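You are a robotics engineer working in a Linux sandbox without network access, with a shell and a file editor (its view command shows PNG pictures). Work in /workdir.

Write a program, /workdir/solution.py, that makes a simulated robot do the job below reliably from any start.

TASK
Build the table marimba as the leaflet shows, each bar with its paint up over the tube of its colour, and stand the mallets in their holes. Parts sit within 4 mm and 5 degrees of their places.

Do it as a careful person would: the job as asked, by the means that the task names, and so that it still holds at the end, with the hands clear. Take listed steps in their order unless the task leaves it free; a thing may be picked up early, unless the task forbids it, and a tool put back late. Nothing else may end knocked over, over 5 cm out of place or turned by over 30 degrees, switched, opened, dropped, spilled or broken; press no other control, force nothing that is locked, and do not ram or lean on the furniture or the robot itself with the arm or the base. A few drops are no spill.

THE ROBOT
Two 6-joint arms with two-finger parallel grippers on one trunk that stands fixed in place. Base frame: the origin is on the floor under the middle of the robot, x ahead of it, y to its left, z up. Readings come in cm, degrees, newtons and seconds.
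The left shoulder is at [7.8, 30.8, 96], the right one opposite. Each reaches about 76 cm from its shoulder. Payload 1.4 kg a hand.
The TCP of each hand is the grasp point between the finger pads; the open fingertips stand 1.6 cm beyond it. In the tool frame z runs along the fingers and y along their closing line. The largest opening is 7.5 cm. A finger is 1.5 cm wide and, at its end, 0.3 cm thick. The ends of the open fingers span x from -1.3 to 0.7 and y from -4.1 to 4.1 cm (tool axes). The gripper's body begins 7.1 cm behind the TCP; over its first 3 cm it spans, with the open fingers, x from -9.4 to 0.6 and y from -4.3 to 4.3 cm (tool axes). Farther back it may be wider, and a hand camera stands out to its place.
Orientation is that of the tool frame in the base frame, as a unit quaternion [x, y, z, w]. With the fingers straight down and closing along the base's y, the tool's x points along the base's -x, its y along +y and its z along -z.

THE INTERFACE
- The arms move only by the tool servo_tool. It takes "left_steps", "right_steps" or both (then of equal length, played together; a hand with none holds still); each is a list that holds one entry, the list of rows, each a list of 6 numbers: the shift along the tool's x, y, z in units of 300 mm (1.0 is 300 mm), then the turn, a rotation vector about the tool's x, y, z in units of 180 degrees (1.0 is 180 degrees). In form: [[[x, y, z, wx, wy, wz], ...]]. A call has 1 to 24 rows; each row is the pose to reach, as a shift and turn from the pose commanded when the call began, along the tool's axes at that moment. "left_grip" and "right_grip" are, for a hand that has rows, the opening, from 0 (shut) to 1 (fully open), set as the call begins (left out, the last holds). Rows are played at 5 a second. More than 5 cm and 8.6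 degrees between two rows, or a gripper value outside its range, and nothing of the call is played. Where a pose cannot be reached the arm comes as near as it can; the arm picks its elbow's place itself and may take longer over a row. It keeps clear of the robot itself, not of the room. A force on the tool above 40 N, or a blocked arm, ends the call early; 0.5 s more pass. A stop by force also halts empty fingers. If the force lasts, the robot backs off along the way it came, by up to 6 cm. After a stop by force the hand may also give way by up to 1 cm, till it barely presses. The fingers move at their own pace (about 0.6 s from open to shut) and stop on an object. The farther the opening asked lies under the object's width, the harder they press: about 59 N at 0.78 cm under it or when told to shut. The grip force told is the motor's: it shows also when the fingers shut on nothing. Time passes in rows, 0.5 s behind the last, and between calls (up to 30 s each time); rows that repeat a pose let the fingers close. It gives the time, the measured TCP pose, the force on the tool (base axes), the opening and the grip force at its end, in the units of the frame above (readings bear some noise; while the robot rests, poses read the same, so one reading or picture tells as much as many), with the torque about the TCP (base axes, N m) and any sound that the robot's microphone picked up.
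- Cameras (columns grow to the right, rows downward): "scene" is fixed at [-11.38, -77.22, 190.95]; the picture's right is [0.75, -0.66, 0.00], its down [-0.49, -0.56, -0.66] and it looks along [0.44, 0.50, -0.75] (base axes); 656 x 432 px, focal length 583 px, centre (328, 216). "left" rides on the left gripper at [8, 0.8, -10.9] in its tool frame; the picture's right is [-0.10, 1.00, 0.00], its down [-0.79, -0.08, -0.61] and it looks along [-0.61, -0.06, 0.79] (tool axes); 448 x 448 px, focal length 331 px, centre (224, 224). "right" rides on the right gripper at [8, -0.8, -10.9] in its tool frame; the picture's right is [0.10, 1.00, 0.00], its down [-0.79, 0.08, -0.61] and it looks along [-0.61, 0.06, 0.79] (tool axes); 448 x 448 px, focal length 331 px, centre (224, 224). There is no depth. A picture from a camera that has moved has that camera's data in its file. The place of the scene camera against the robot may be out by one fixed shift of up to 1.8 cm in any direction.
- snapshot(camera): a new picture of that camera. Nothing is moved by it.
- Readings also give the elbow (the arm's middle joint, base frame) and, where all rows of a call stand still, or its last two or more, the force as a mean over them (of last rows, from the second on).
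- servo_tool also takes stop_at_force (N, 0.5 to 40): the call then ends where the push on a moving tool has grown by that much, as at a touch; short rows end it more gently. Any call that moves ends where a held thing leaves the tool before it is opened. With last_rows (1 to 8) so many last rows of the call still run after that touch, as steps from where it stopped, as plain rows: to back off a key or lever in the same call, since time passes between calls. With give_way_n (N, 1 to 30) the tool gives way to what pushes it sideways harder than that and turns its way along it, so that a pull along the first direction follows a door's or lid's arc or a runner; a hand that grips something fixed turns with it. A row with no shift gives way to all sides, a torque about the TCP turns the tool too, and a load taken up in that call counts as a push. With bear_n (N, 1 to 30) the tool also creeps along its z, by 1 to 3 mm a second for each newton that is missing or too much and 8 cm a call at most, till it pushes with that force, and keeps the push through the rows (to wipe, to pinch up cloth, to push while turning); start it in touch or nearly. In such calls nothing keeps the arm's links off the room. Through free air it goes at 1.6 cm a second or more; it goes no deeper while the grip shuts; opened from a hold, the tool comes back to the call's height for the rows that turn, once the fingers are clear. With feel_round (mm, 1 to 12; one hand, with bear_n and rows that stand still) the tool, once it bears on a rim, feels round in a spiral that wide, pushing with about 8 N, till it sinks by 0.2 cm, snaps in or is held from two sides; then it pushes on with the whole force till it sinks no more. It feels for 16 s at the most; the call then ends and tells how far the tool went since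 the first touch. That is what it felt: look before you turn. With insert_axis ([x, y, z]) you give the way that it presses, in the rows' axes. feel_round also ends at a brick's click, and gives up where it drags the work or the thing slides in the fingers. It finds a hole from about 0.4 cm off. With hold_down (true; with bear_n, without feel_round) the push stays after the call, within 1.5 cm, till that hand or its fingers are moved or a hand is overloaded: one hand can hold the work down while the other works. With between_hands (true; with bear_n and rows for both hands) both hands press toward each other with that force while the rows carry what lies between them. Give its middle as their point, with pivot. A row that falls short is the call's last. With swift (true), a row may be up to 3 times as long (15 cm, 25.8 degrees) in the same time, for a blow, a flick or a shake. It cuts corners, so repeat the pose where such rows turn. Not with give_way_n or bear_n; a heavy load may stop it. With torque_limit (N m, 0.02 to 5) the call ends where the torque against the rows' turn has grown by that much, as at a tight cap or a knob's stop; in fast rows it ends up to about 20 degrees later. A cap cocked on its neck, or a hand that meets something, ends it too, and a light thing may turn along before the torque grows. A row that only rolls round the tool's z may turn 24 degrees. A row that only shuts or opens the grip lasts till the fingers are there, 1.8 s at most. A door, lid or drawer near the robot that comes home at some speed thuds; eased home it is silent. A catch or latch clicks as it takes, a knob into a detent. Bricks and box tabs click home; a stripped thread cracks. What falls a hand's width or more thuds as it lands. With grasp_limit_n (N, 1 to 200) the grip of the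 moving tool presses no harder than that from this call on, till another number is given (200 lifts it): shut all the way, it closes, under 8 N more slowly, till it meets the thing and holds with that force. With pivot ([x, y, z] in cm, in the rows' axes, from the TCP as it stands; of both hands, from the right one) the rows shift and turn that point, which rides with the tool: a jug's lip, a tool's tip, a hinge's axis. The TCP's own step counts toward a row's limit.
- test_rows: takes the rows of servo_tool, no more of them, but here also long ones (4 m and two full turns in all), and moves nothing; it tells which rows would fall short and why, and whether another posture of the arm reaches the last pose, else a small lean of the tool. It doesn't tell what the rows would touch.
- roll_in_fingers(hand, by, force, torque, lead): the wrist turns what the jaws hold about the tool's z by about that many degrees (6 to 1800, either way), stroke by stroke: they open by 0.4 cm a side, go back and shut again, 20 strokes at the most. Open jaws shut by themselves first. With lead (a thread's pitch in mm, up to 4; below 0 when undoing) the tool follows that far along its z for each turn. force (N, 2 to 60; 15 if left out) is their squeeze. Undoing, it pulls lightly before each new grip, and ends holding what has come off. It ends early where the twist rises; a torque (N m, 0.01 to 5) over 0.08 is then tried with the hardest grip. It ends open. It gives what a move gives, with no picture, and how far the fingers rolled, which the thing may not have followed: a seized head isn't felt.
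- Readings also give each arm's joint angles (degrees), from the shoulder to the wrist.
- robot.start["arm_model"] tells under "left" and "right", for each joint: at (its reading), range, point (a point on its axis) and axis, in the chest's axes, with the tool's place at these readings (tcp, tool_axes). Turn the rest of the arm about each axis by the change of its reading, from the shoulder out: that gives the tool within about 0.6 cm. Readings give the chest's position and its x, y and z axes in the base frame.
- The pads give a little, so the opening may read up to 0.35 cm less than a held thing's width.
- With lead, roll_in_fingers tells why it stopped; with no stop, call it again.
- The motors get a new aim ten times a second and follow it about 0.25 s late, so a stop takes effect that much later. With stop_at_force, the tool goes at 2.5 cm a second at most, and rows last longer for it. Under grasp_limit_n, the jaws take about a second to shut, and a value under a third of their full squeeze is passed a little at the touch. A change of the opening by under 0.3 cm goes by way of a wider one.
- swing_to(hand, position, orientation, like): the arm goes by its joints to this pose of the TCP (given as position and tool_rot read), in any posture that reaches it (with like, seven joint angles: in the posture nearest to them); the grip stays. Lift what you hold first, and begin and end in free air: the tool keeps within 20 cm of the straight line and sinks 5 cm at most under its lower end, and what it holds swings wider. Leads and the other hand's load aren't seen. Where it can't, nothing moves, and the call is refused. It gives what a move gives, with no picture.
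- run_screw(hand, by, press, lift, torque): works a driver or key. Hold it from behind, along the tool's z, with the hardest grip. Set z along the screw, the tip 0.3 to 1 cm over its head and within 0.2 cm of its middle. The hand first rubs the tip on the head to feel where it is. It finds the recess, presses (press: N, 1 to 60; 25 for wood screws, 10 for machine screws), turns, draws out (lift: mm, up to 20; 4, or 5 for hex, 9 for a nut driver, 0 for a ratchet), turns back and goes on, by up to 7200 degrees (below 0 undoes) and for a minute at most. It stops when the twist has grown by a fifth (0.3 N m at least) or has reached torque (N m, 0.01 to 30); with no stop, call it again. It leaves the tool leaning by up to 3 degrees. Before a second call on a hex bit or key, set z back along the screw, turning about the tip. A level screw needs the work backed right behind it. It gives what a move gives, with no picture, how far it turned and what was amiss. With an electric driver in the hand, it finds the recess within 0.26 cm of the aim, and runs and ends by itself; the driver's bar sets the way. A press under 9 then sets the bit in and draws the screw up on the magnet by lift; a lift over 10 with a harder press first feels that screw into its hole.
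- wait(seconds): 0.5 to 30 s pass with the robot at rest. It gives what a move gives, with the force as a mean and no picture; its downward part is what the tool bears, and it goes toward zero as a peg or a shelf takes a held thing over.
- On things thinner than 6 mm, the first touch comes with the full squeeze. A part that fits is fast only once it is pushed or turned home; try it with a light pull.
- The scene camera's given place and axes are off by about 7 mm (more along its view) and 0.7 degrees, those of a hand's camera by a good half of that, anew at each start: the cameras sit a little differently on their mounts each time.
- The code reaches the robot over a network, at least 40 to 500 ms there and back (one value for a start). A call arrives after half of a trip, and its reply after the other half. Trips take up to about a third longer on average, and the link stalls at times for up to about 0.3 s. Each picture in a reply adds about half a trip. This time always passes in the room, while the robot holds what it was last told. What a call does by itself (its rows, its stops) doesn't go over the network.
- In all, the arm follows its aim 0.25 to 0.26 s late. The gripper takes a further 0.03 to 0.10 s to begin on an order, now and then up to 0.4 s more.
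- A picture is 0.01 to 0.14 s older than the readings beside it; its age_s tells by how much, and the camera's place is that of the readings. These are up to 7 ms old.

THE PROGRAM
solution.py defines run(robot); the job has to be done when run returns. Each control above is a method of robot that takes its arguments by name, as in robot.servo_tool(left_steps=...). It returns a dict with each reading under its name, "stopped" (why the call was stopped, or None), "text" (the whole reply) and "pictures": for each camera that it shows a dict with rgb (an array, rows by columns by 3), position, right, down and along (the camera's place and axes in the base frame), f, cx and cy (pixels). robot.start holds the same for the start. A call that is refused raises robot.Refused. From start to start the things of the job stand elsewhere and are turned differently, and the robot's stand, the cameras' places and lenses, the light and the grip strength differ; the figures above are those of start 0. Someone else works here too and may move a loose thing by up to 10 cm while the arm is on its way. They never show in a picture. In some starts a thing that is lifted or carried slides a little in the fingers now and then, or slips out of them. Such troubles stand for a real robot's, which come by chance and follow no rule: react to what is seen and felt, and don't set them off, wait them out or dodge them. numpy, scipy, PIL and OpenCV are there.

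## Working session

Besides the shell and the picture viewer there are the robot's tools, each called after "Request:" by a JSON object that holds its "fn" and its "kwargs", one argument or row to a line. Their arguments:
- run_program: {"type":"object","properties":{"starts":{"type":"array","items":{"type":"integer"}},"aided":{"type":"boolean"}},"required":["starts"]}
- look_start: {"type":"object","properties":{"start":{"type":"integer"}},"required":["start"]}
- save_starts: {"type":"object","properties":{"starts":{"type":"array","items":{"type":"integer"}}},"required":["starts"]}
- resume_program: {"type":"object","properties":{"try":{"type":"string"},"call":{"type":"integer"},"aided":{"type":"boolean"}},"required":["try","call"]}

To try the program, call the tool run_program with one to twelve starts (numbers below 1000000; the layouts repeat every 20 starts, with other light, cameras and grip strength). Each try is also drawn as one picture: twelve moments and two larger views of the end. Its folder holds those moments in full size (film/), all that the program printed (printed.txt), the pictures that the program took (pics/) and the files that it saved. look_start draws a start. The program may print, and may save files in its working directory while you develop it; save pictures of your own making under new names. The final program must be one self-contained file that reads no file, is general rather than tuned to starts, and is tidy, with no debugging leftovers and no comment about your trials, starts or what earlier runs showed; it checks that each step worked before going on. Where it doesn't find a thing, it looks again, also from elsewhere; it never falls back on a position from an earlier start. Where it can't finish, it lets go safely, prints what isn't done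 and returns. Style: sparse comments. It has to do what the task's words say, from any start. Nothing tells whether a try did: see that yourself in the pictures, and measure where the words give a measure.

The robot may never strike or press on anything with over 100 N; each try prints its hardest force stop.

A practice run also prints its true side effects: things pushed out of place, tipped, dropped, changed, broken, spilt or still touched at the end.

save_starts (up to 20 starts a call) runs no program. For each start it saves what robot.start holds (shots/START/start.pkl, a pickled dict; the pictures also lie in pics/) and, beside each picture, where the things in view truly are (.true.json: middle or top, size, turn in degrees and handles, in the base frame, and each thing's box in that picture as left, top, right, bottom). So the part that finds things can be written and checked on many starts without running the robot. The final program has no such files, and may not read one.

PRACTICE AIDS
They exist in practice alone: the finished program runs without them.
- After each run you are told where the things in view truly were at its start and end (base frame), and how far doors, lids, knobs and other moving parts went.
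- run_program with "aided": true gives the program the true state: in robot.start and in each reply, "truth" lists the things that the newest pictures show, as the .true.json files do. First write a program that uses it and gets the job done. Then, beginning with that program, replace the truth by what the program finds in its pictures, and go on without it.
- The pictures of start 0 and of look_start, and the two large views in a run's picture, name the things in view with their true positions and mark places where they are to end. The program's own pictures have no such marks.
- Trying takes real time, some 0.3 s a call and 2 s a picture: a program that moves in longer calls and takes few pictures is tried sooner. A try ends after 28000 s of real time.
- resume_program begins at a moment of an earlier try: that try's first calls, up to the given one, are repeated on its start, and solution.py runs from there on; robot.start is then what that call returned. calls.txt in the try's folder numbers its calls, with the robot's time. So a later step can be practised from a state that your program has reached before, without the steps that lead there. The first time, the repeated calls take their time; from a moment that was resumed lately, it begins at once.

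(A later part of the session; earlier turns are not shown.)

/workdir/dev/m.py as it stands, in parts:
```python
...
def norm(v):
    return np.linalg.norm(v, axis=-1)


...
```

View /workdir/tmp/ends.png

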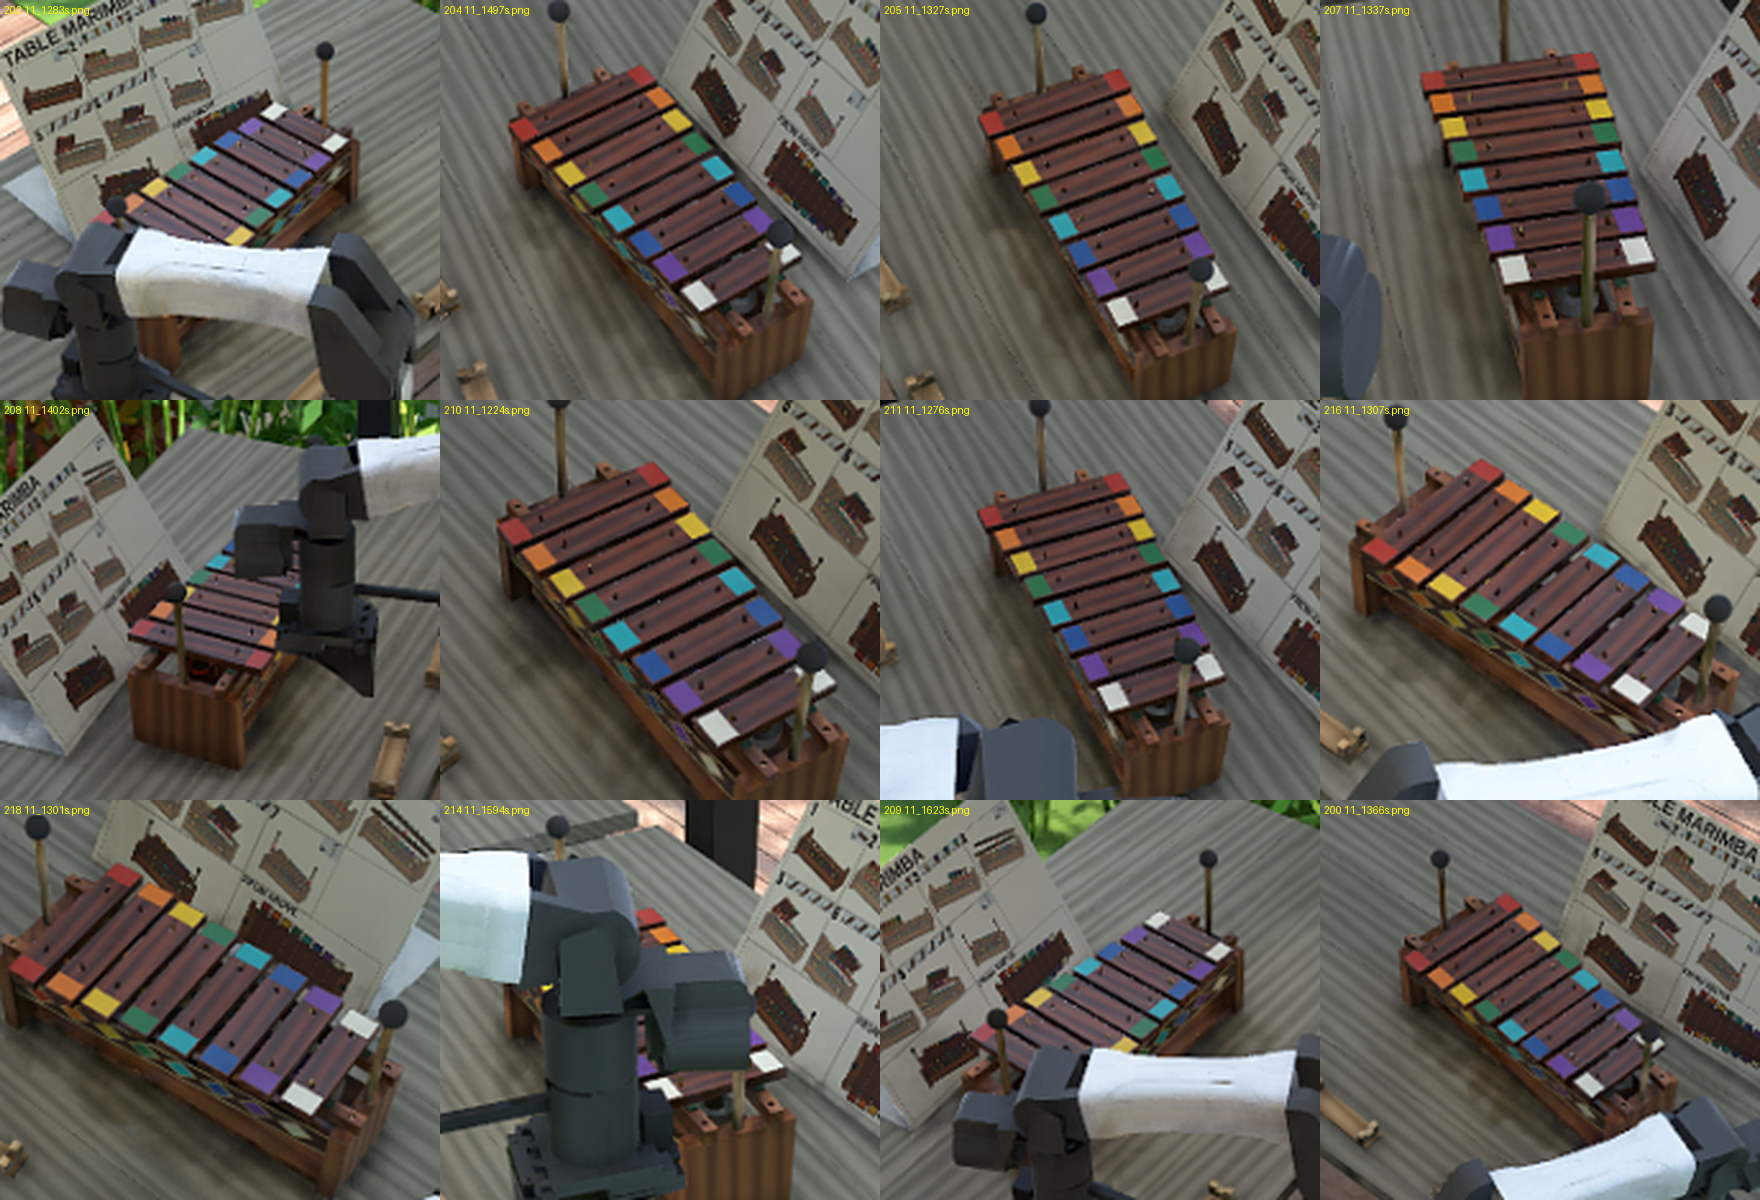

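View /workdir/tmp/ends2.png

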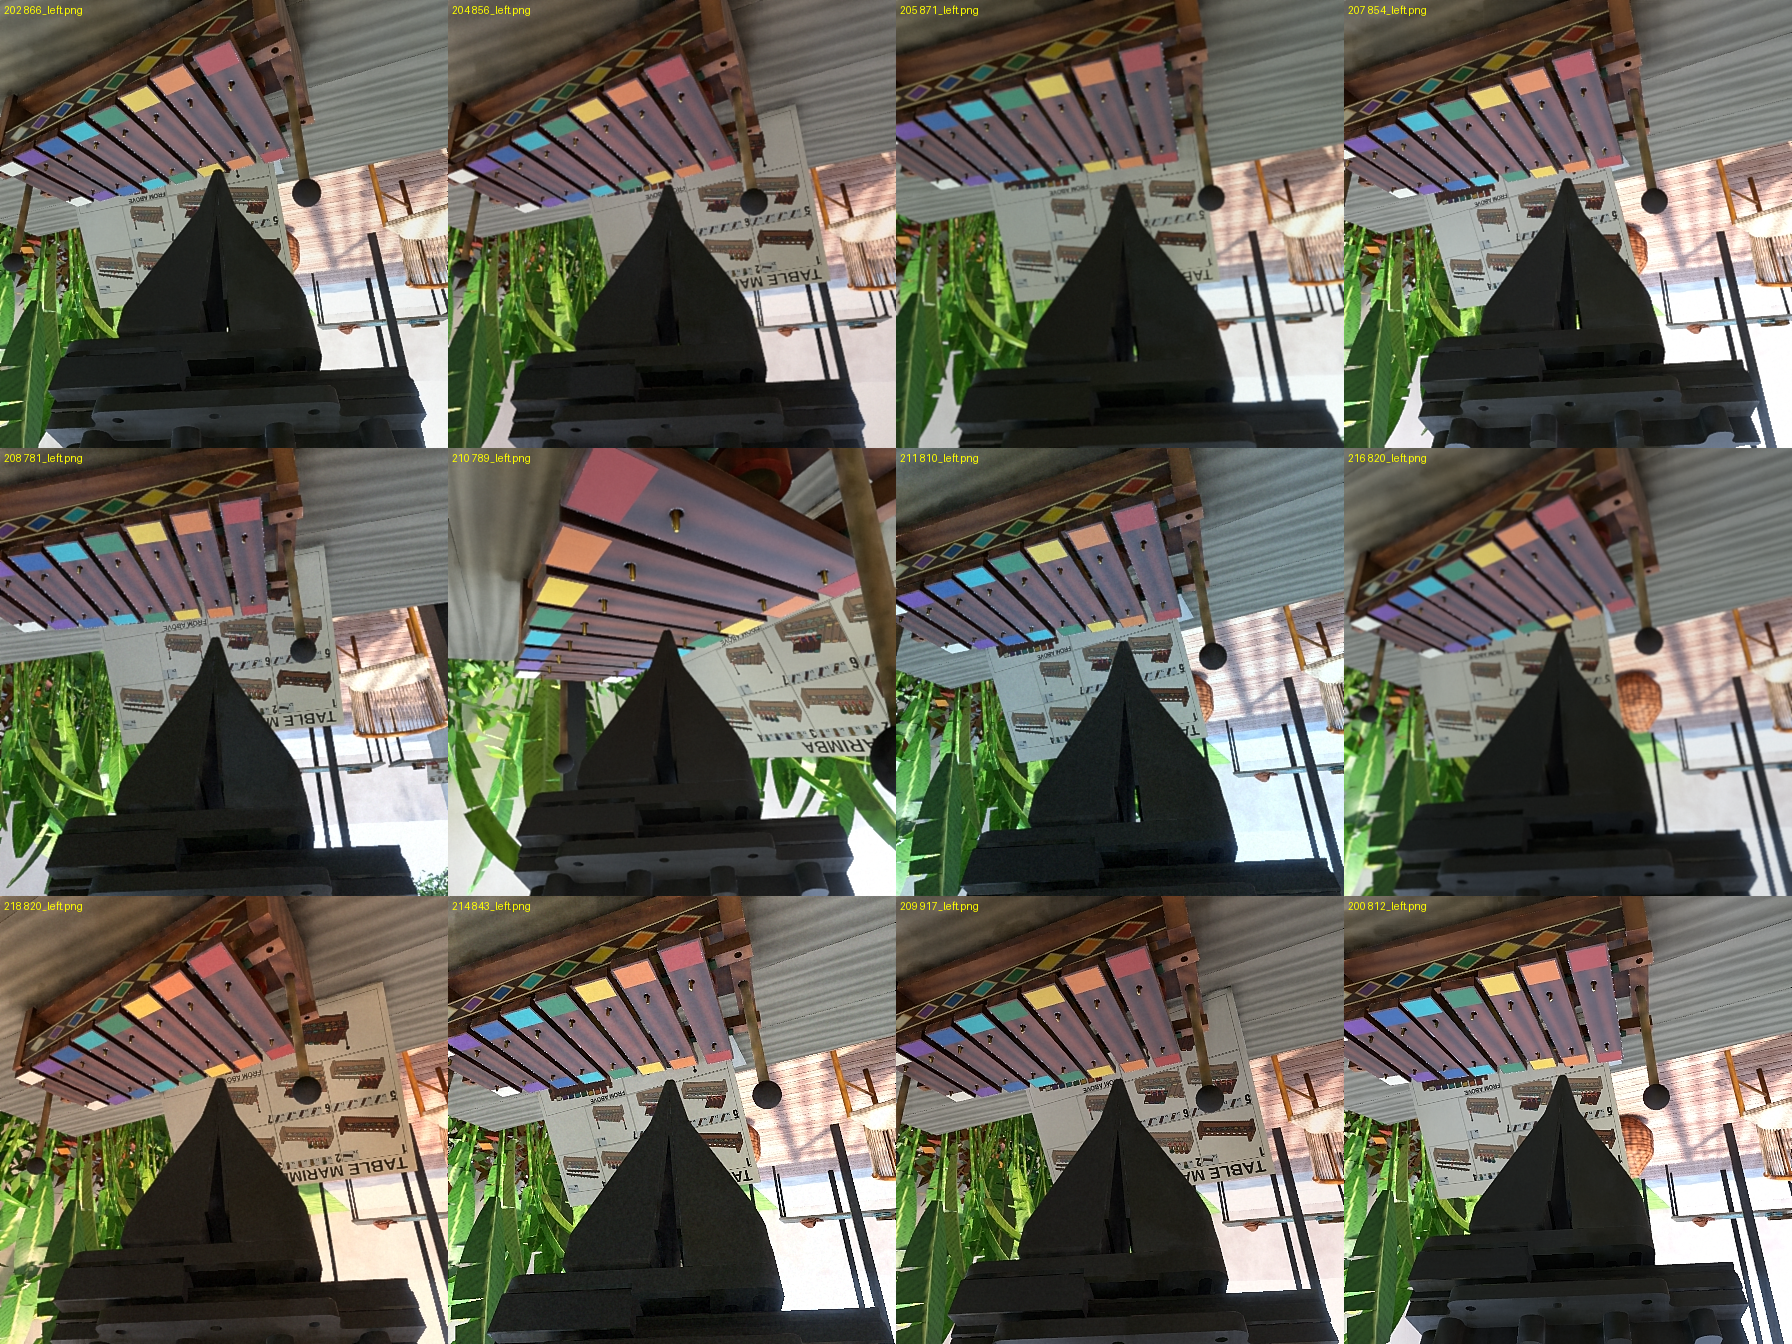

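```bash
cd /workdir; cmp solution.py runs/035_start202/solution.py && echo same; grep -nE '#|"""' solution.py | cut -c1-200
```

```text
same
1:"""Builds the table marimba in the leaflet's order: tubes, rails, bars, mallets.
4:"""
20:# ---------------------------------------------------------------- poses
81:    """Poses on the straight way from A to B, at the fractions in steps."""
93:    """Tool attitude with level jaws, the fingers leaning from straight down toward the heading."""
97:# ---------------------------------------------------------------- arm kinematics
120:    """Joint angles for a tool pose, and the room left to the nearest limit (below 0: out of reach)."""
136:# ---------------------------------------------------------------- shapes
161:    """Convex bodies, each as its planes and a ball round it."""
182:        """How much of the way from an eye at the origin to each point is free."""
196:        """Points spread evenly over the bodies' outside, and the outward direction at each."""
207:        """The height of the highest body over each point (x, y), or 0."""
218:        """The least gap between the bodies and each set of balls in a stack."""
231:    """What a thing shows (edges, round outlines, coloured spots), the room that it fills, and its holes or tip (probes)."""
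237:        self.painted = None  # tells which points of its surface have the first of its two colours
273:        """Edge points and the step along the edge at each, as seen from the eye."""
393:# ---------------------------------------------------------------- pictures
395:# hue and its spread; the range of saturation; the range of saturation plus brightness against the table (logarithms)
413:    """One picture, with the maps of edges and colours that shapes are matched against."""
445:        """From -1 to 1: how much each pixel, or the best one near it, looks like the colour."""
461:        """Edges in eight directions, smeared, less their surroundings."""
474:        """The shape's edge points in sight: places on it, pixels, normals in the picture, weights."""
489:        """The sum of the spots' likeness to their colours, for each pose."""
496:        """The way along each normal to the likeliest edge, and that edge's strength."""
509:        """How far each edge point moves along its normal for a small twist of the pose."""
515:        """The twist of the pose, within the doubt, that lays the shape best on the edges and colours."""
535:        """Fits the shape near the pose; None if too little of it is in sight."""
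554:# ---------------------------------------------------------------- what is where
557:    """A Kalman filter over the errors of the arms, the cameras and the things."""
573:        """How the errors bear on the thing's pose as the camera sees it, and the doubt about that pose."""
591:    """A pose that rides on another one."""
617:    """The tool's pose by the joint readings, their unknown offsets and the play of the first joint."""
652:        """Doubts that are given along the parent's axes, in the thing's own at a pose."""
661:        """It may have slid in the fingers that hold it."""
666:        """It may have slid on what it stands on."""
669:# ---------------------------------------------------------------- arms
673:DRAG = np.array([0.28, 1.0, 0.47, 0.45, 0.36, 0.32])  # joint friction: how far each joint trails its command
674:STIFFNESS = np.array([140, 140, 140, 17.5, 17.5, 17.5])  # N cm for each degree
692:    """Balls (x, y, z, radius) that fill the hand, in the tool's frame."""
720:        """Takes a new reading. What the offsets don't explain is known less well the farther the arm went."""
732:        """True joint angles for true hand poses, and the room to the limits of the motors."""
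742:        """Centres and radii of the balls that fill the arm at a stack of hand poses."""
751:        """Rows are relative: a steady miss of the aim means that the robot's command differs from the one noted here."""
757:        """How far the joints' commands must lie beyond the joints for the fingertips to push with a force."""
763:        """Tool poses to command for a path of true joint angles. Each joint's command leads it by its friction."""
773:# ---------------------------------------------------------------- seeing
778:ANYWHERE = (3, 3, 0.03), (0.2, 0.2, 10)  # the doubt about a first guess on the table
779:TUMBLES = {  # how a part may lie after a fall
800:        self.sights = deque(maxlen=3)  # the last views, each with the table's pose in it
802:        self.load, self.width, self.origin = None, 0.0, None  # the part in hand, its width there, and where it was taken
808:        """Takes a picture and updates all that it shows. Returns the things that it showed for certain."""
829:        """The fingers in the picture tell where the camera sits on the hand."""
847:        """A function that gives the height of what stands on the table at points (x, y)."""
853:        """Points of a grid above the table that lie in the picture."""
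861:        """Colours are judged against that of the table."""
887:        """The few poses, set straight on the table, at which the thing's colours fit the picture best."""
914:        """Whether another thing is already at the pose."""
920:        """Looks anywhere in the picture for the thing, set straight on the table."""
940:    """Where some views show the two colours of a thing and no known thing explains them. Poses are in the table's frame."""
961:        """How far the thing would float, sink into the table, or lie before its front edge."""
966:        """How much of its colours the thing would cover at each pose. Some of both counts more than much of one."""
977:        """Random poses at which a point of the thing lies on a pixel of its colour."""
991:        """A few unlike poses that cover most, bred from the scattered ones."""
1006:        """Fits the thing's edges to all the views, near a pose. Returns the better pose, and how well each view agrees."""
1024:    """Finds things that have fallen, and may lie in any way, from the last views together."""
1027:        """Where the thing may be: each time what it is on, its pose there, and the doubt about its place and attitude."""
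1037:        """Sets the thing where the views agree best, if anywhere."""
1059:# ---------------------------------------------------------------- moving
1061:GAP = 2.2  # what a travelling arm keeps from all else
1065:    """A step did not work as planned."""
1069:    """A thing cannot be found."""
1073:    """There is no free way to a pose."""
1093:        """Plays commanded poses, {arm: stack}. Returns False if the robot stopped short."""
1114:        """Follows paths of true joint angles, {arm: stack}, pushing with a force."""
1122:        """Moves hands along straight lines, through one goal or a list of them."""
1140:        """The gap between the arm, with its load, and all else, at each hand pose."""
1149:        """The gap to the other arm."""
1156:        """The pose lifted to a height, and drawn in toward the shoulder as far as the reach demands."""
1163:        """Paths of joint angles through the stops over ever higher tops, in straight lines or in one swing."""
1176:        """The room that the arm lacks at each point of a path. Near the ends it may be as close to things as it is there."""
1186:        """The path lowered as far as the things under it allow, so that a load has not far to fall."""
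1199:        """Of the free ways in straight lines, the one that keeps the load lowest, or None."""
1211:        """A path of joint angles to the goal that keeps clear of everything, or None. The best plain path is bent till it does."""
1237:        speed = np.minimum(np.minimum(way + 1.5, way[-1] - way) / 2.4 + 0.4, 2.4 if arm.held else 3.2)  # after a brisk stop the arm sways
1244:        if clear:  # the fingers stay as they are while something is between them
1269:        """Looks at a point from a distance, with the arm that can do so best."""
1283:        """Looks at a fallen thing from two more sides, as one picture tells its height and slant badly."""
1292:        """Looks for the thing: round where it was last, then all over the table."""
1306:        """Arms and hand places (x, y, z, tilt) that together show the table, the most telling ones first."""
1325:# ---------------------------------------------------------------- planning grips
1330:SPARE = 1.75  # how much wider than a part the jaws come to it
1334:    """The turns that leave the thing looking the same."""
1339:    """How far the lowest point of the fingers lies under the TCP."""
1355:    """Hand poses in the thing's frame, what speaks against each, and how wide the thing is between the jaws."""
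1361:    tilt, low, short = grid(np.arange(64, 96, 5.0), [2.4, 3, 3.6], [0.5, 1.15])  # low enough for the camera to see the tip
1374:        """From 0 to 1: how well the arm can work at each pose, and leave it up and back; below 0 where it cannot."""
1385:        """For each arm and hold: how well it suits the thing at a pose, and which likeness of the thing suits it best."""
1398:        """The best way to take the thing at one pose and to let go of it at another; its score is below 0 if there is none."""
1401:        luck = RANDOM.uniform(0.4 if self.setbacks > 1 else 1, 1, least.shape)  # so that a plan that fails is not made again and again
1407:        """Poses on the table with room all round, in the part of it where the job's things lay."""
1422:        """The best first step to a spot on the table from which the thing can go on to its place.
1425:        """
1450:        """Holds on the rail's end pins for both hands."""
1461:# ---------------------------------------------------------------- taking and putting
1463:Seat = namedtuple('Seat', 'pose entry release')  # in the frame; the heights over it at which the part enters and is let go
1464:ASIDES = np.array([(0, 0), (-0.15, 0), (0.1, 0.3), (0.1, -0.3), (0.3, 0), (-0.35, 0),  # along the view, and across it
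1482:        """The pose raised by the height, or by as much of it as the arm can reach."""
1487:        """Looks, and makes sure that the thing is about where it was."""
1495:        """Makes sure that the hands still hold their things, and measures how. Returns all that the hands' cameras saw."""
1510:        """Lifts the held thing straight up till it is clear of what it lay on or in."""
1529:            self.glide(goals, push=(0, 0, -1))  # the fingertips must get well past the middle of the thin shaft
1545:        rolls -= rolls.mean()  # two hands cannot twist a rail
1549:        """From where the held things' holes or tips belong to where they are, in the frame's axes."""
1567:        """Lines the part up over its seat by sight and lowers it. If it won't go in, tries beside that place."""
1569:        short = [0.18 * (arms[0].held.kind == 'mallet'), 0]  # a pressed tip creeps away from the hand
1584:        """Opens the hands and draws them back. The thing is expected at a pose on its parent."""
1592:        """Where the opened hand goes: back along its fingers and up. From a mallet it may swing aside to stay in reach."""
1601:        """Brings the held thing to just above a pose."""
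1615:        """Lowers the held thing to a pose on the table or the frame, and lets go."""
1645:# ---------------------------------------------------------------- the job
1647:GOOD = 0.55  # the score of a plan that needs no bettering
1651:MIDDLE = Solids.hull(np.r_[corners(-40, 0, -16, 16, 0), corners(-40, 0, -16, 16, 3)])  # before the frame: where parts change hands
1652:# where a fingertip may work on a bar: how far beyond its far edge, how far from its end, and how well that works
1654:Stroke = namedtuple('Stroke', 'score arm path passes push')  # the poses of the hand and of the bar, in the bar's frame
1658:    """The level direction from a point to the arm's shoulder, and the distance."""
1665:        """The leaflet's steps, each a list of seats with the parts that can fill them."""
1674:        miss[..., Z] = np.maximum(miss[..., Z], -miss[..., Z] / 3)  # a part cannot sink in too far
1678:        """The seats of a step that are still empty, each with a part for it."""
1683:        """Draws an end of the frame nearer if the far rail's place would be hard to reach."""
1709:        """The room that the bars on the table need to be dragged to within easy reach."""
1721:        """The loose parts between the bar and the arm, the nearest first."""
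1726:        """Ways to turn the bar about one end that make it easier to take or, while it cannot be taken, bring it nearer.
1729:        """
1743:        """The best swing of the bar that shut fingertips can give it: behind its far edge, or else pressed on its top."""
1765:        """The room near the table that the bar and the hand's body pass in a stroke."""
1800:        """Swings the bar, or first clears a part out of its way; False if neither can be done."""
1807:        """Moves the first of the parts that is in the room and can be moved; False if there is none."""
1812:        """One step on the table that makes the thing easier to mount than a score; False if there is none."""
1829:        for dead_end in (-1, 0.3):  # with nothing else left, the lanes are given up, and then any new spot will do
1837:        """Does the easiest thing that brings a part nearer to its seat. Fallen parts come first, as they may lie on others."""
1861:        """The pose on the table at which the arm's load would rest if lowered straight down."""
1867:        """Gets the hands empty and clear, and looks again for what is in doubt."""
1887:        """Looks at the marimba from both ends. A part that is not seen in its place is looked for."""
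1903:        """Goes through the leaflet. After a trouble it tries again, for as long as the job gets on."""
1930:        """Puts down what is still held, and takes the hands clear."""
1944:    except Exception as trouble:  # whatever ends the work, the hands must let go
```

```bash
cd /workdir/runs; cat > ../dev/q19.py <<'EOF'
import numpy as np,glob,json
from PIL import Image,ImageDraw
# frame x,y,turn ; bars (k,x,y,turn) ; mallets
D={202:((62.3,1.1,-86),[(0,61.2,16.6,94),(1,61.3,12,95),(2,61.7,7.8,-86),(3,62.2,3.4,94),(4,62.5,-1,-86),(5,62.9,-5.6,94),(6,63,-9.8,95),(7,63.5,-14.3,-86)],[(60.7,21),(63.8,-18.8)]),
204:((63.6,3.6,-85),[(0,62.3,19.1,-85),(1,62.7,14.6,-85),(2,63,10.2,-84),(3,63.4,5.9,-85),(4,63.9,1.5,-85),(5,64.3,-3.1,95),(6,64.6,-7.2,95)],[(61.9,23.5),(65.4,-16.3)]),
205:((63.2,6.4,-94),[(0,64.3,21.9,-94),(1,63.9,17.5,86),(2,63.6,12.9,-94),(3,63.3,8.7,-94),(4,63,4.1,-94),(5,62.6,-.3,86),(6,62.4,-4.6,-94)],[(64.4,26.3),(62.1,-13.8)]),
207:((63,-.2,-95),[(0,64.3,15.3,-95),(1,63.9,10.8,-94),(2,63.6,6.3,-95),(3,63.3,2.1,-95),(4,62.7,-2.5,-95),(5,62.5,-6.9,85),(6,62.2,-11.2,85)],[(65,19.9),(61.4,-20.1)]),
208:((57.8,11.9,-92),[(0,58.5,27.4,-92),(1,58.2,22.8,88),(2,58,18.3,-92),(3,57.9,14,-92),(4,57.5,9.7,87),(5,57.5,5.3,86),(6,57.1,1,88),(7,57,-3.6,-92)],[(58.7,31.9)]),
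210:((62.2,8.4,-98),[(0,64.3,23.6,-98),(1,63.5,19.2,-97),(2,63,14.8,-97),(3,62.5,10.6,-98),(4,61.9,6.2,83),(5,61.3,1.7,82),(6,60.7,-2.7,83),(7,60.3,-7.1,-98)],[(64.9,28.2),(59.6,-11.4)]),
211:((62.2,-1.5,-97),[(0,63.9,13.9,-97),(1,63.5,9.4,-97),(2,63,4.9,83),(3,62.3,.8,-97),(4,61.9,-3.7,-97),(5,61.5,-7.9,83),(6,60.9,-12.4,-96)],[(64.6,18.4),(59.6,-21.5)]),
216:((60.7,-.8,-87),[(0,59.8,14.5,93),(1,60,10.1,94),(2,60.4,5.9,-86),(3,60.5,1.5,93),(4,60.8,-3.1,93),(5,61.1,-7.2,93),(6,61.4,-11.8,93),(7,61.7,-16.3,93)],[(59.3,19.1),(61.9,-20.7)]),
218:((62.2,-3,-86),[(0,60.8,12.4,95),(1,61.2,7.9,94),(2,61.6,3.6,-86),(3,62,-.7,-85),(4,62.3,-5.2,94),(5,62.6,-9.7,95),(6,63,-14.1,94)],[(60.7,16.8),(63.7,-23)]),
214:((63,-.8,-95),[(0,64.3,14.7,-95),(1,63.9,10.1,-95),(2,63.6,5.8,-96),(3,63.2,1.5,-95),(4,62.7,-2.9,85),(5,62.4,-7.3,85),(6,62,-11.8,-95)],[(64.6,19.4),(61,-21)]),
209:((63.3,.3,-93),[(0,64.3,15.7,-93),(1,64,11.3,86),(2,63.7,6.8,-94),(3,63.4,2.6,86),(4,63.1,-1.8,86),(5,62.9,-6.2,86),(6,62.7,-10.8,-93),(7,62.5,-15.2,-94)],[(64.5,20.3),(62.2,-19.7)]),
200:((63.3,-.7,-99),[(0,65.7,14.5,-99),(1,64.9,10.1,-99),(2,64.2,5.8,-101),(3,63.7,1.4,-101),(4,62.8,-3,81),(5,62.1,-7.1,81)],[(66.6,19.1),(60,-20.4)])}
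for s,((x,y,t),B,M) in D.items():
    best=None
    for tt in t+np.linspace(-.5,.5,11):
        u=-np.array([np.cos(np.radians(tt)),np.sin(np.radians(tt))])
        e=[np.linalg.norm([bx-x,by-y]-u*(15.4-4.4*k)) for k,bx,by,_ in B]; m=[min(np.linalg.norm([a-x,b-y]-u*d) for d in (20,-20)) for a,b in M]
        c=np.sum(np.square(e+m))
        if best is None or c<best[0]: best=c,max(e),max(m)
    print(s,'bars mm %.1f'%(10*best[1]),'mallets mm %.1f'%(10*best[2]),'deg',max(abs((b[3]-t+90)%180-90) for b in B))
fs=sorted(glob.glob('035_start208/pics/*t.png'),key=lambda p:int(p.split('/')[-1].split('_')[0]))
r=[f for f in fs if 'right' in f][-3:]; l=[f for f in fs if 'left' in f][-5:]
M=Image.new('RGB',(4*448,2*448))
for i,f in enumerate(r+l):
    im=Image.open(f).convert('RGB'); ImageDraw.Draw(im).text((4,4),f.split('/')[-1],fill='yellow'); M.paste(im,(i%4*448,i//4*448))
M.save('/workdir/tmp/a.png')
EOF
python ../dev/q19.py
```

```text
202 bars mm 1.7 mallets mm 0.8 deg 1
204 bars mm 1.8 mallets mm 0.6 deg 1
205 bars mm 2.2 mallets mm 2.9 deg 0
207 bars mm 1.6 mallets mm 3.4 deg 1
208 bars mm 2.4 mallets mm 0.3 deg 2
210 bars mm 2.6 mallets mm 0.9 deg 1
211 bars mm 2.0 mallets mm 2.4 deg 1
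216 bars mm 1.9 mallets mm 1.9 deg 1
218 bars mm 2.0 mallets mm 1.5 deg 1
214 bars mm 1.6 mallets mm 3.8 deg 1
209 bars mm 1.5 mallets mm 0.6 deg 1
200 bars mm 1.9 mallets mm 0.9 deg 2
```

View /workdir/tmp/a.png

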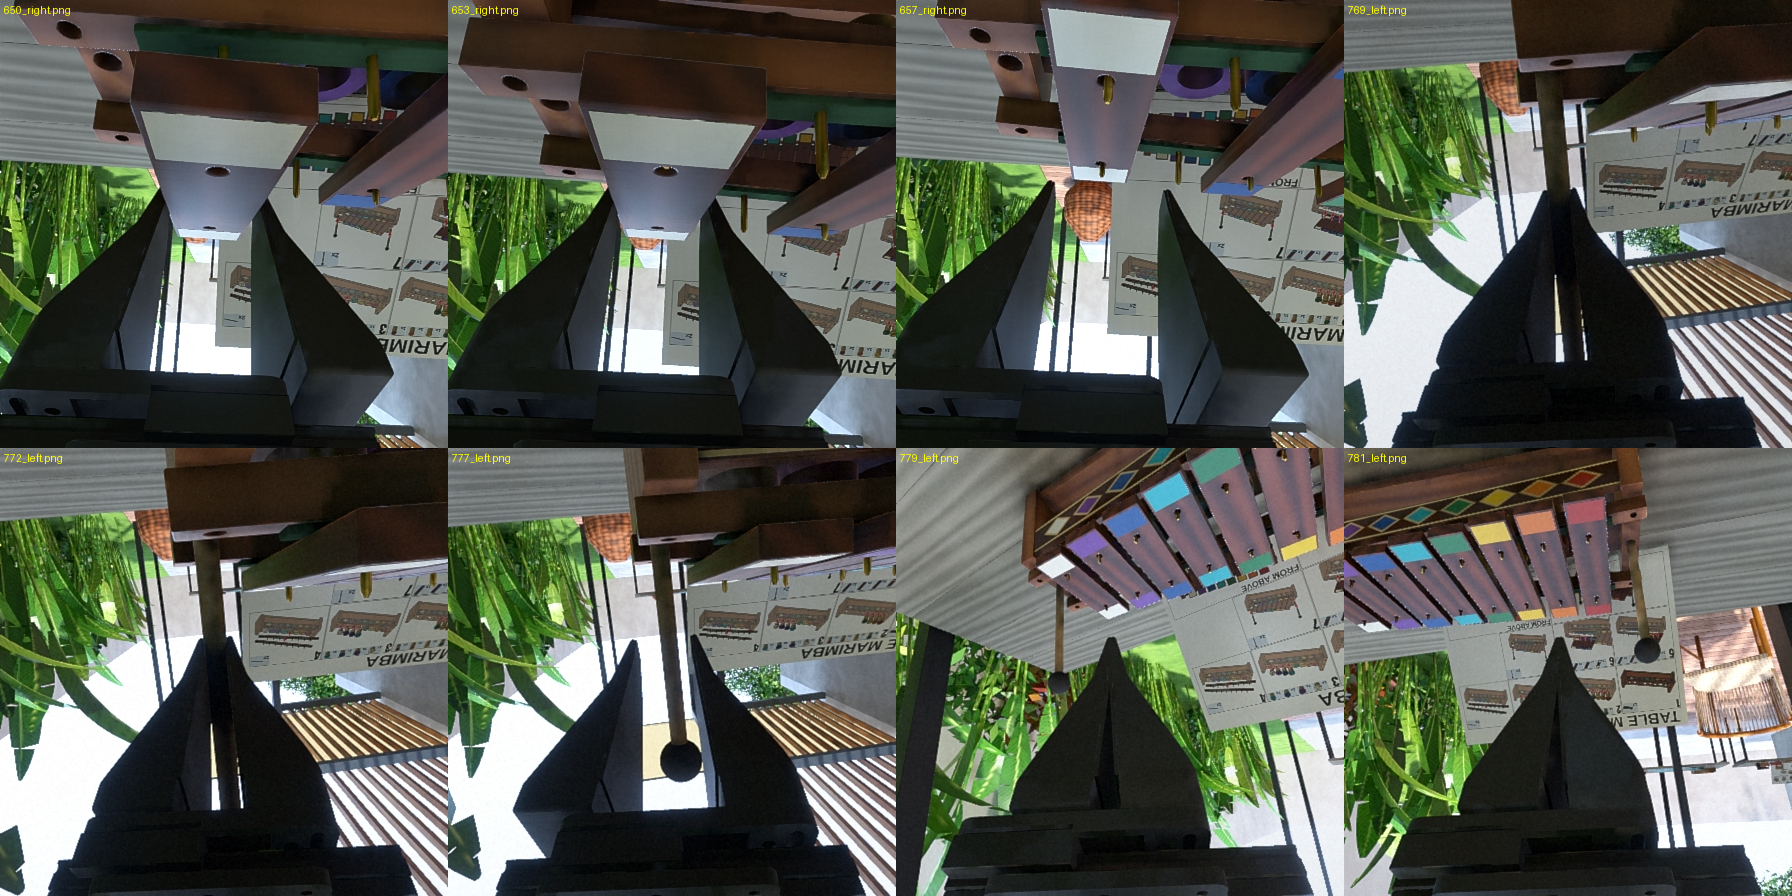

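```bash
cd /workdir; sed -n 136,160p solution.py; sed -n 305,392p solution.py; sed -n 1461,1645p solution.py; sed -n 1660,1682p solution.py
```

```text
# ---------------------------------------------------------------- shapes

PAINTS = ('red', 'orange', 'yellow', 'green', 'teal', 'blue', 'purple', 'white')
SLOT_Y = (3.5 - np.arange(8)) * 4.4
FEET, SHELF_TOP, BOARD_TOP, BOARD_Y, DOWEL_TOP = 0.2, 9.49, 11.18, 20.0, 12.45
DOWEL_X = {1: 5.48, -1: 3.46}
TUBE_HEIGHT = (7.8, 6.95, 6.22, 5.86, 5.21, 4.67, 4.16, 3.92)
COLLAR, COLLAR_RADIUS = 1.4, 1.95
RAIL_TOP, FELT_TOP, PIN_TOP, END_PIN, RAIL_HOLE = 1.6, 1.88, 3.9, 15.42, 20.03
BAR_LENGTH = 19 - 0.8 * np.arange(8)
BAR_WIDTH, BAR_TOP = 3.53, 1.16
MALLET_HALF, MALLET_HEAD, MALLET_LEVEL, MALLET_DEPTH = 9.4, 8.1, 2.3, 3.95
FACES = 14


def ring(radius, z, count, x=0.0, y=0.0):
    a = np.arange(count) * 2 * np.pi / count
    return np.c_[x + radius * np.cos(a), y + radius * np.sin(a), np.full(count, z)]


def corners(x0, x1, y0, y1, z):
    return np.array([[x0, y0, z], [x1, y0, z], [x1, y1, z], [x0, y1, z]], float)


class Solids:
        diamond = np.array([[0, 1.58, 0], [0, 0, 1.03], [0, -1.58, 0], [0, 0, -1.03]])
        s.path(place(front, diamond + [0, y, 8.79]), step=0.35)
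        s.paint(PAINTS[k], place(front, diamond * 0.35 + [0, y, 8.79]))
        s.paint('wood', [[-3.5, y, FEET + 1.35]])
    return s


def tube_shape(k):
    s, top = Shape(), TUBE_HEIGHT[k]
    for radius, z in ((COLLAR_RADIUS, top), (1.375 - 0.05 * k, top), (COLLAR_RADIUS, top - COLLAR), (1.57 - 0.05 * k, 0)):
        s.circle(radius, z)
    s.probes.append([0, 0, 0])
    s.rod(COLLAR_RADIUS, top - COLLAR, top, opaque=True)
    s.rod(1.69 - 0.05 * k, 0.2, top - COLLAR, opaque=True)
    s.paint(PAINTS[k], np.r_[ring(1.65 - 0.025 * k, top, 10), ring(COLLAR_RADIUS, top - 0.6, 10)])
    s.paint('bamboo', np.r_[ring(1.69 - 0.05 * k, (top - COLLAR) / 2, 6), ring(1.69 - 0.05 * k, 0.7, 6), ring(0.8, 0, 3), [[0, 0, top]]])
    s.painted = lambda x, y, z: (z > top - COLLAR - 0.01) & (np.hypot(x, y) > 1.3 - 0.05 * k)
    return s


def rail_shape(sides=(1, -1)):
    s, reach = Shape(), np.array([-(-1 in sides), 1 in sides])
    s.prism(corners(-0.7, 0.7, *21.3 * reach, 0), RAIL_TOP, 0.4)
    s.prism(corners(-0.5, 0.5, *18 * reach, RAIL_TOP), FELT_TOP - RAIL_TOP, 0.5)
    for side in sides:
        s.circle(0.33, RAIL_TOP, 12, 0, side * RAIL_HOLE)
        s.paint('wood', [[x, side * y, RAIL_TOP] for x in (-0.45, 0.45) for y in (18.6, 19.3, 20.8)])
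        s.probes.append([0, side * RAIL_HOLE, 0])
        for y in side * SLOT_Y[:4] * END_PIN / SLOT_Y[0]:
            s.rod(0.15, FELT_TOP, PIN_TOP - 0.2, 0, y)
            s.fill(np.r_[ring(0.2, FELT_TOP, 4, 0, y), ring(0.2, PIN_TOP, 4, 0, y)], False)
            s.paint('felt', [[0, y - 1.4, FELT_TOP], [0, y + 1.4, FELT_TOP]])
    s.painted = lambda x, y, z: z < RAIL_TOP + 0.01
    return s


def bar_shape(k):
    s, half, w = Shape(), BAR_LENGTH[k] / 2, BAR_WIDTH / 2
    s.prism(corners(-half, half, -w, w, 0), BAR_TOP)
    for side in (1, -1):
        s.path([[side * (half - 2.4), -w, BAR_TOP], [side * (half - 2.4), w, BAR_TOP]], False)
        for z in (0, BAR_TOP):
            s.circle(0.28, z, 10, side * 0.556 * half)
        s.probes.append([side * 0.556 * half, 0, 0])
        s.paint(PAINTS[k], corners(side * (half - 1.8), side * (half - 0.6), -1.1, 1.1, BAR_TOP))
        s.paint('rosewood', np.r_[corners(side * (half - 3.1), side * 1.5, -1.1, 1.1, BAR_TOP),
                                  corners(side * (half - 0.8), side * 2.5, -1.1, 1.1, 0)])
    s.painted = lambda x, y, z: (abs(x) > half - 2.4) & (z > BAR_TOP - 0.01)
    return s


def mallet_shape():
    s = Shape()
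    s.rod(0.5, 0.4 - MALLET_HALF, MALLET_HEAD - 1.2, opaque=True)
    s.probes.append([0, 0, -MALLET_HALF])
    s.balls = [(np.array([0, 0, MALLET_HEAD]), 1.25), (np.array([0, 0, 0.5 - MALLET_HALF]), 0.5)]
    s.fill(np.array([p for a in (0.55, -0.55) for b in (1.1, -1.1) for p in itertools.permutations((0, a, b))]) + [0, 0, MALLET_HEAD])
    s.paint('rubber', np.r_[ring(1.2, MALLET_HEAD, 8), ring(0.85, MALLET_HEAD + 0.85, 6), ring(0.85, MALLET_HEAD - 0.85, 6)])
    s.paint('beech', np.concatenate([ring(0.5, z, 4) for z in (-8.5, -7, -3, 0, 3, 6.3)]))
    s.painted = lambda x, y, z: z > MALLET_HEAD - 1.2
    return s


def rest_shape():
    s = Shape()
    s.prism(corners(-6.9, 6.9, -1.6, 1.6, 0), 0.4)
    for x, y in itertools.product((-5.5, 5.5), (-1.05, 1.05)):
        s.prism(corners(x - 0.5, x + 0.5, y - 0.5, y + 0.5, 0.4), 2.2)
    s.paint('beech', np.r_[corners(-5.5, 5.5, -1.05, 1.05, 2.6), corners(-3, 3, -1.2, 1.2, 0.4)])
    return s


FINGER = np.array([[0.84, 2.27, -5.5], [0.57, 0.75, -1.15], [0.55, 0.27, 1.6], [0.47, 0.02, 1.6], [-0.55, 0.02, 1.6],
                   [-1.68, 0.01, 0.37], [-3.1, 0.1, -1.33], [-6.1, 0.09, -3.83],
                   [0.6, 0.2, -5.5], [-7.5, 0.1, -5.5], [-7.5, 2.2, -5.5], [-0.55, 0.25, 1.6]])


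def finger_shape(opening):
    s = Shape()
    for side in (1, -1):
        f = (FINGER + [0, opening / 2, 0]) * [1, side, 1]
        s.fill(f[[1, 2, 3, 4, 5, 6, 8, 11]])
        s.fill(f[[0, 1, 6, 7, 8, 9, 10]])
        s.path(f[:8], False, 0.12)
    s.fill(np.r_[corners(-9.4, 0.9, -4.6, 4.6, -5.6), corners(-9.4, 0.9, -4.6, 4.6, -13)])
    return s


# ---------------------------------------------------------------- taking and putting

Seat = namedtuple('Seat', 'pose entry release')  # in the frame; the heights over it at which the part enters and is let go
ASIDES = np.array([(0, 0), (-0.15, 0), (0.1, 0.3), (0.1, -0.3), (0.3, 0), (-0.35, 0),  # along the view, and across it
                   (-0.1, 0.45), (-0.1, -0.45), (0.55, 0), (-0.6, 0)])


def seat_of(kind, k):
    if kind == 'tube':
        return Seat(shift(0, SLOT_Y[k], SHELF_TOP + COLLAR - TUBE_HEIGHT[k]), TUBE_HEIGHT[k] - COLLAR, 1.6)
    if kind == 'bar':
        return Seat(shift(0, SLOT_Y[k], BOARD_TOP + FELT_TOP), PIN_TOP - FELT_TOP, 1.0)
    side = 1 - 2 * k
    if kind == 'rail':
        slant = np.arctan2(DOWEL_X[1] - DOWEL_X[-1], 2 * BOARD_Y) / RAD
        return Seat(shift(side * (DOWEL_X[1] + DOWEL_X[-1]) / 2, 0, BOARD_TOP) @ turn(Z, -side * slant), DOWEL_TOP - BOARD_TOP, 0.0)
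    return Seat(shift(0, side * BOARD_Y, BOARD_TOP + MALLET_HALF - MALLET_DEPTH), MALLET_DEPTH, 0.0)


class Hands(Planner):
    def hover(self, arm, T, height):
        """The pose raised by the height, or by as much of it as the arm can reach."""
        poses = shift(z=np.linspace(height, 0, 9)) @ T
        return poses[np.r_[arm.solve(poses[:-1])[1] > 1, True].argmax()]

    def watch(self, arm, thing, must_see=True):
        """Looks, and makes sure that the thing is about where it was."""
        before = thing.world()
        if thing not in self.look(arm, [] if arm.held or thing.fallen else [thing]) and must_see:
            raise Trouble(f'the {thing.name} is not in sight')
        if gap_between(before, thing.world())[0] > 1.5:
            raise Trouble(f'the {thing.name} has moved')

    def inspect(self, arms):
        """Makes sure that the hands still hold their things, and measures how. Returns all that the hands' cameras saw."""
        return sum((self.inspect_hand(arm, arm.held, arm.held.match) for arm in arms), [])

    def inspect_hand(self, arm, held, match):
        if abs(arm.opening - self.width + 0.1) > 0.12 + 0.1 * self.width:
            raise Trouble(f'the {held.name} is not between the fingers')
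        held.slide((0.04, 0.01, 0.04), 0.7 if held.kind == 'rail' else (0.15, 0.7, 0.15))
        for scale, least in ((0, match - 0.15), (1, 0), (2.5, 0)):
            held.slide(scale * np.array([0.3, 0.03, 0.3]), scale * np.array([1, 4, 1]))
            seen = self.look(arm)
            if held.hidden or held in seen and held.match > least:
                return seen
        raise Trouble(f'the {held.name} is not in sight')

    def lift(self, thing, arms, there):
        """Lifts the held thing straight up till it is clear of what it lay on or in."""
        heights = np.arange(2, 9)
        points = place(shift(z=heights) @ there, thing.shape.outline(np.array([99.0, 0, 0]))[0])
        height = heights[(self.obstacles(self.rail_ends).distance(points, 0) > 0.6).argmax()]
        self.glide({arm: self.hover(arm, arm.pose(), height) for arm in arms}, 1)

    def take(self, thing, plans):
        self.load, self.width, self.doubted = thing, plans[0].width, [thing]
        if len(plans) == 1:
            self.take_turn(plans[0].arm)
        for plan in plans:
            self.travel(plan.arm, self.hover(plan.arm, thing.world() @ plan.hold, 5), plan.width + SPARE)
        thing.nudge(0.3, 1)
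        for height, pace in ((2.2, 1.5), (0.9, 1), (0, 0.5)):
            for plan in plans:
                self.watch(plan.arm, thing, must_see=height > 0)
            goals = {plan.arm: shift(z=height) @ thing.world() @ plan.hold for plan in plans}
            self.glide(goals, pace)
        if thing.kind == 'mallet':
            self.glide(goals, push=(0, 0, -1))  # the fingertips must get well past the middle of the thin shaft
        elif max(gap_between(arm.pose(), goal)[0] for arm, goal in goals.items()) > 0.35:
            self.glide(goals)
        self.grip({plan.arm: 0 for plan in plans})
        there, thing.found, self.origin = thing.world(), False, (thing.parent, thing.T)
        for plan, held in zip(plans, self.rail_ends if thing.kind == 'rail' else [thing]):
            askew = log(inv(plan.arm.pose()) @ there @ plan.hold) * [1, 0, 1, thing.kind == 'rail', 1, thing.kind == 'rail']
            held.set_on(plan.arm.hand, exp(askew) @ inv(plan.hold), 0, 0)
            held.slide((0.2, 0.1, 0.2), (1.5, 3, 1.5))
            plan.arm.held, held.match = held, 0.0
        self.lift(thing, [plan.arm for plan in plans], there)
        self.inspect([plan.arm for plan in plans])

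    def lower(self, arms, seat, heights, pace, press=0.0, offsets=(0, 0)):
        poses = self.frame.world() @ shift(*np.transpose(offsets), np.array(heights)) @ seat.pose
        rolls = np.array([log(inv(self.frame.world() @ seat.pose) @ arm.held.world())[3 + Y] for arm in arms])
        rolls -= rolls.mean()  # two hands cannot twist a rail
        self.glide({arm: poses @ turn(Y, roll) @ inv(arm.held.T) for arm, roll in zip(arms, rolls)}, pace, (0, 0, -press))

    def misses(self, arms, seat):
        """From where the held things' holes or tips belong to where they are, in the frame's axes."""
        return np.concatenate([place(inv(self.frame.world()) @ a.held.world(), a.held.shape.probes) - place(seat.pose, a.held.shape.probes)
                               for a in arms])

    def line_up(self, arms, seat):
        self.frame.nudge(0.05, 0.1)
        for height in (1.0, 0.65, 0.45, 0.45):
            self.lower(arms, seat, seat.entry + height, 0.5)
            self.expect_frame(self.inspect(arms))
            if height < 1 and norm(self.misses(arms, seat)[:, :2]).max() < 0.16:
                break

    def expect_frame(self, seen):
        if not any(self.frame in (thing, thing.parent) for thing in seen):
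            self.doubted.append(self.frame)
            raise Trouble('the frame is not in sight')

    def insert(self, arms, seat):
        """Lines the part up over its seat by sight and lowers it. If it won't go in, tries beside that place."""
        heading = turn(Z, yaw_of(inv(self.frame.world()) @ arms[0].camera.world() @ turn(Y, -90)))[:2, :2]
        short = [0.18 * (arms[0].held.kind == 'mallet'), 0]  # a pressed tip creeps away from the hand
        for aside in (ASIDES - short) @ heading.T:
            aim = seat._replace(pose=shift(*aside) @ seat.pose)
            self.line_up(arms, aim)
            self.lower(arms, aim, seat.entry - 0.3, 0.25)
            for depth, offsets in ((0.4, (0, 0)), (0.6, np.r_[ring(0.3, 0, 6)[:, :2], [[0, 0]]])):
                self.lower(arms, aim, seat.entry - depth, 0.4, 1.2, offsets)
                self.inspect(arms)
                heights = self.misses(arms, seat)[:, Z]
                if heights.max() < seat.entry - 0.45:
                    self.lower(arms, seat, min(seat.release, heights.min()), 0.6, 0.0 if seat.release else 0.8)
                    return
        raise Trouble(f'the {arms[0].held.name} does not go in')

    def let_go(self, thing, arms, parent, T, move, rotate):
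        """Opens the hands and draws them back. The thing is expected at a pose on its parent."""
        self.grip({arm: self.width + (0.9 if thing.kind == 'bar' else 1.3) for arm in arms})
        for arm in arms:
            arm.held.found, arm.held = False, None
        thing.set_on(parent, T, move, rotate)
        self.glide({arm: self.retreat(arm, thing) for arm in arms})

    def retreat(self, arm, thing):
        """Where the opened hand goes: back along its fingers and up. From a mallet it may swing aside to stay in reach."""
        if thing.kind != 'mallet':
            return self.raised(arm, arm.pose() @ shift(z=-2.5), arm.pose()[Z, 3] + 2.5)
        way, swing = grid([5, 3], [0, -10, 10, -20, 20])
        poses = shift(z=2.5) @ arm.pose() @ shift(z=-way)
        poses[:, :3, :3] = turn(Z, swing)[:, :3, :3] @ poses[:, :3, :3]
        return poses[self.ease(arm, poses, self.obstacles([thing]), arm.opening).clip(None, 0.15).argmax()]

    def carry(self, arms, goal):
        """Brings the held thing to just above a pose."""
        if arms[0].held.kind == 'rail':
            start, top = arms[0].held.world(), shift(z=1.5) @ goal
            low, high = sorted((start, top), key=lambda T: T[Z, 3])
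            corner = shift(-1, 0, high[Z, 3] - low[Z, 3]) @ low
            way = np.concatenate([between(a, b, eased(int(gap_between(a, b)[0] / 1.5) + 1)) for a, b in ((start, corner), (corner, top))])
            fade = np.linspace(1, 0, len(way))
            self.follow({arm: arm.solve(way @ exp(np.outer(fade, log(inv(start) @ arm.held.world()))) @ inv(arm.held.T))[0] for arm in arms})
        else:
            self.travel(arms[0], self.hover(arms[0], goal @ inv(arms[0].held.T), 1.8))
        for arm in arms:
            arm.held.slide((0.15, 0.05, 0.15), (0.7, 2, 0.7))

    def lay(self, thing, arms, parent, T):
        """Lowers the held thing to a pose on the table or the frame, and lets go."""
        for height, pace in ((0.6, 1.5), (-0.1, 0.4)):
            for arm in arms:
                self.look(arm)
            self.glide({arm: shift(z=height) @ parent.world() @ T @ inv(arm.held.T) for arm in arms}, pace)
        astray = (inv(parent.world()) @ arms[0].held.world() - T)[:2, 3]
        thing.fallen = lean_of(T) > 1 or abs(T[Z, 3]) > 0.1
        self.let_go(thing, arms, parent, shift(*astray) @ T, *((0.3, 4) if thing.fallen else ((0.3, 0.3, 0.03), (0.2, 0.2, 2))))

    def set_down(self, thing, plan):
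        self.take(thing, [plan])
        self.carry([plan.arm], plan.goal)
        self.inspect([plan.arm])
        self.lay(thing, [plan.arm], self.table, inv(self.table.world()) @ plan.goal)
        self.watch(plan.arm, thing)

    def fit_in(self, thing, plans, seat):
        arms = [plan.arm for plan in plans]
        seat = seat._replace(pose=inv(self.frame.world()) @ plans[0].goal)
        self.take(thing, plans)
        self.carry(arms, self.frame.world() @ shift(z=seat.entry) @ seat.pose)
        self.expect_frame(self.inspect(arms))
        self.insert(arms, seat)
        self.frame.nudge(0.1, 0.2)
        thing.fallen = False
        self.let_go(thing, arms, self.frame, seat.pose, (0.08, 0.08, 0.1 if thing.kind == 'mallet' else 0.6), (1.5, 1.5, 0.3))
        for arm in arms:
            self.watch(arm, thing)


# ---------------------------------------------------------------- the job
    return unit(way), norm(way)


class Builder(Hands):
    def steps(self):
        """The leaflet's steps, each a list of seats with the parts that can fill them."""
        tubes, bars = ([(seat_of(t.kind, t.number), [t]) for t in parts] for parts in (self.tubes, self.bars))
        rails, mallets = ([(seat_of(t.kind, t.number), parts) for t in parts] for parts in (self.rails, self.mallets))
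        return tubes[:4], tubes[4:], rails[:1], rails[1:], bars[:4], bars[4:], mallets

    def sits(self, thing, seat):
        if not thing.found or thing.parent is not self.frame:
            return False
        miss = place(thing.T, thing.shape.probes)[:, None] - place(seat.pose, thing.shape.probes)
        miss[..., Z] = np.maximum(miss[..., Z], -miss[..., Z] / 3)  # a part cannot sink in too far
        return norm(miss / [0.6, 0.6, 0.35]).min(0).max() < 1 and lean_of(thing.T) < 4.5

    def open_seats(self, step):
        """The seats of a step that are still empty, each with a part for it."""
        return [(seat, thing) for seat, parts in step if not any(self.sits(t, seat) for t in parts)
                for thing in parts if not any(self.sits(thing, s) for s, _ in sum(self.steps(), []))]

    def draw_in(self):
```

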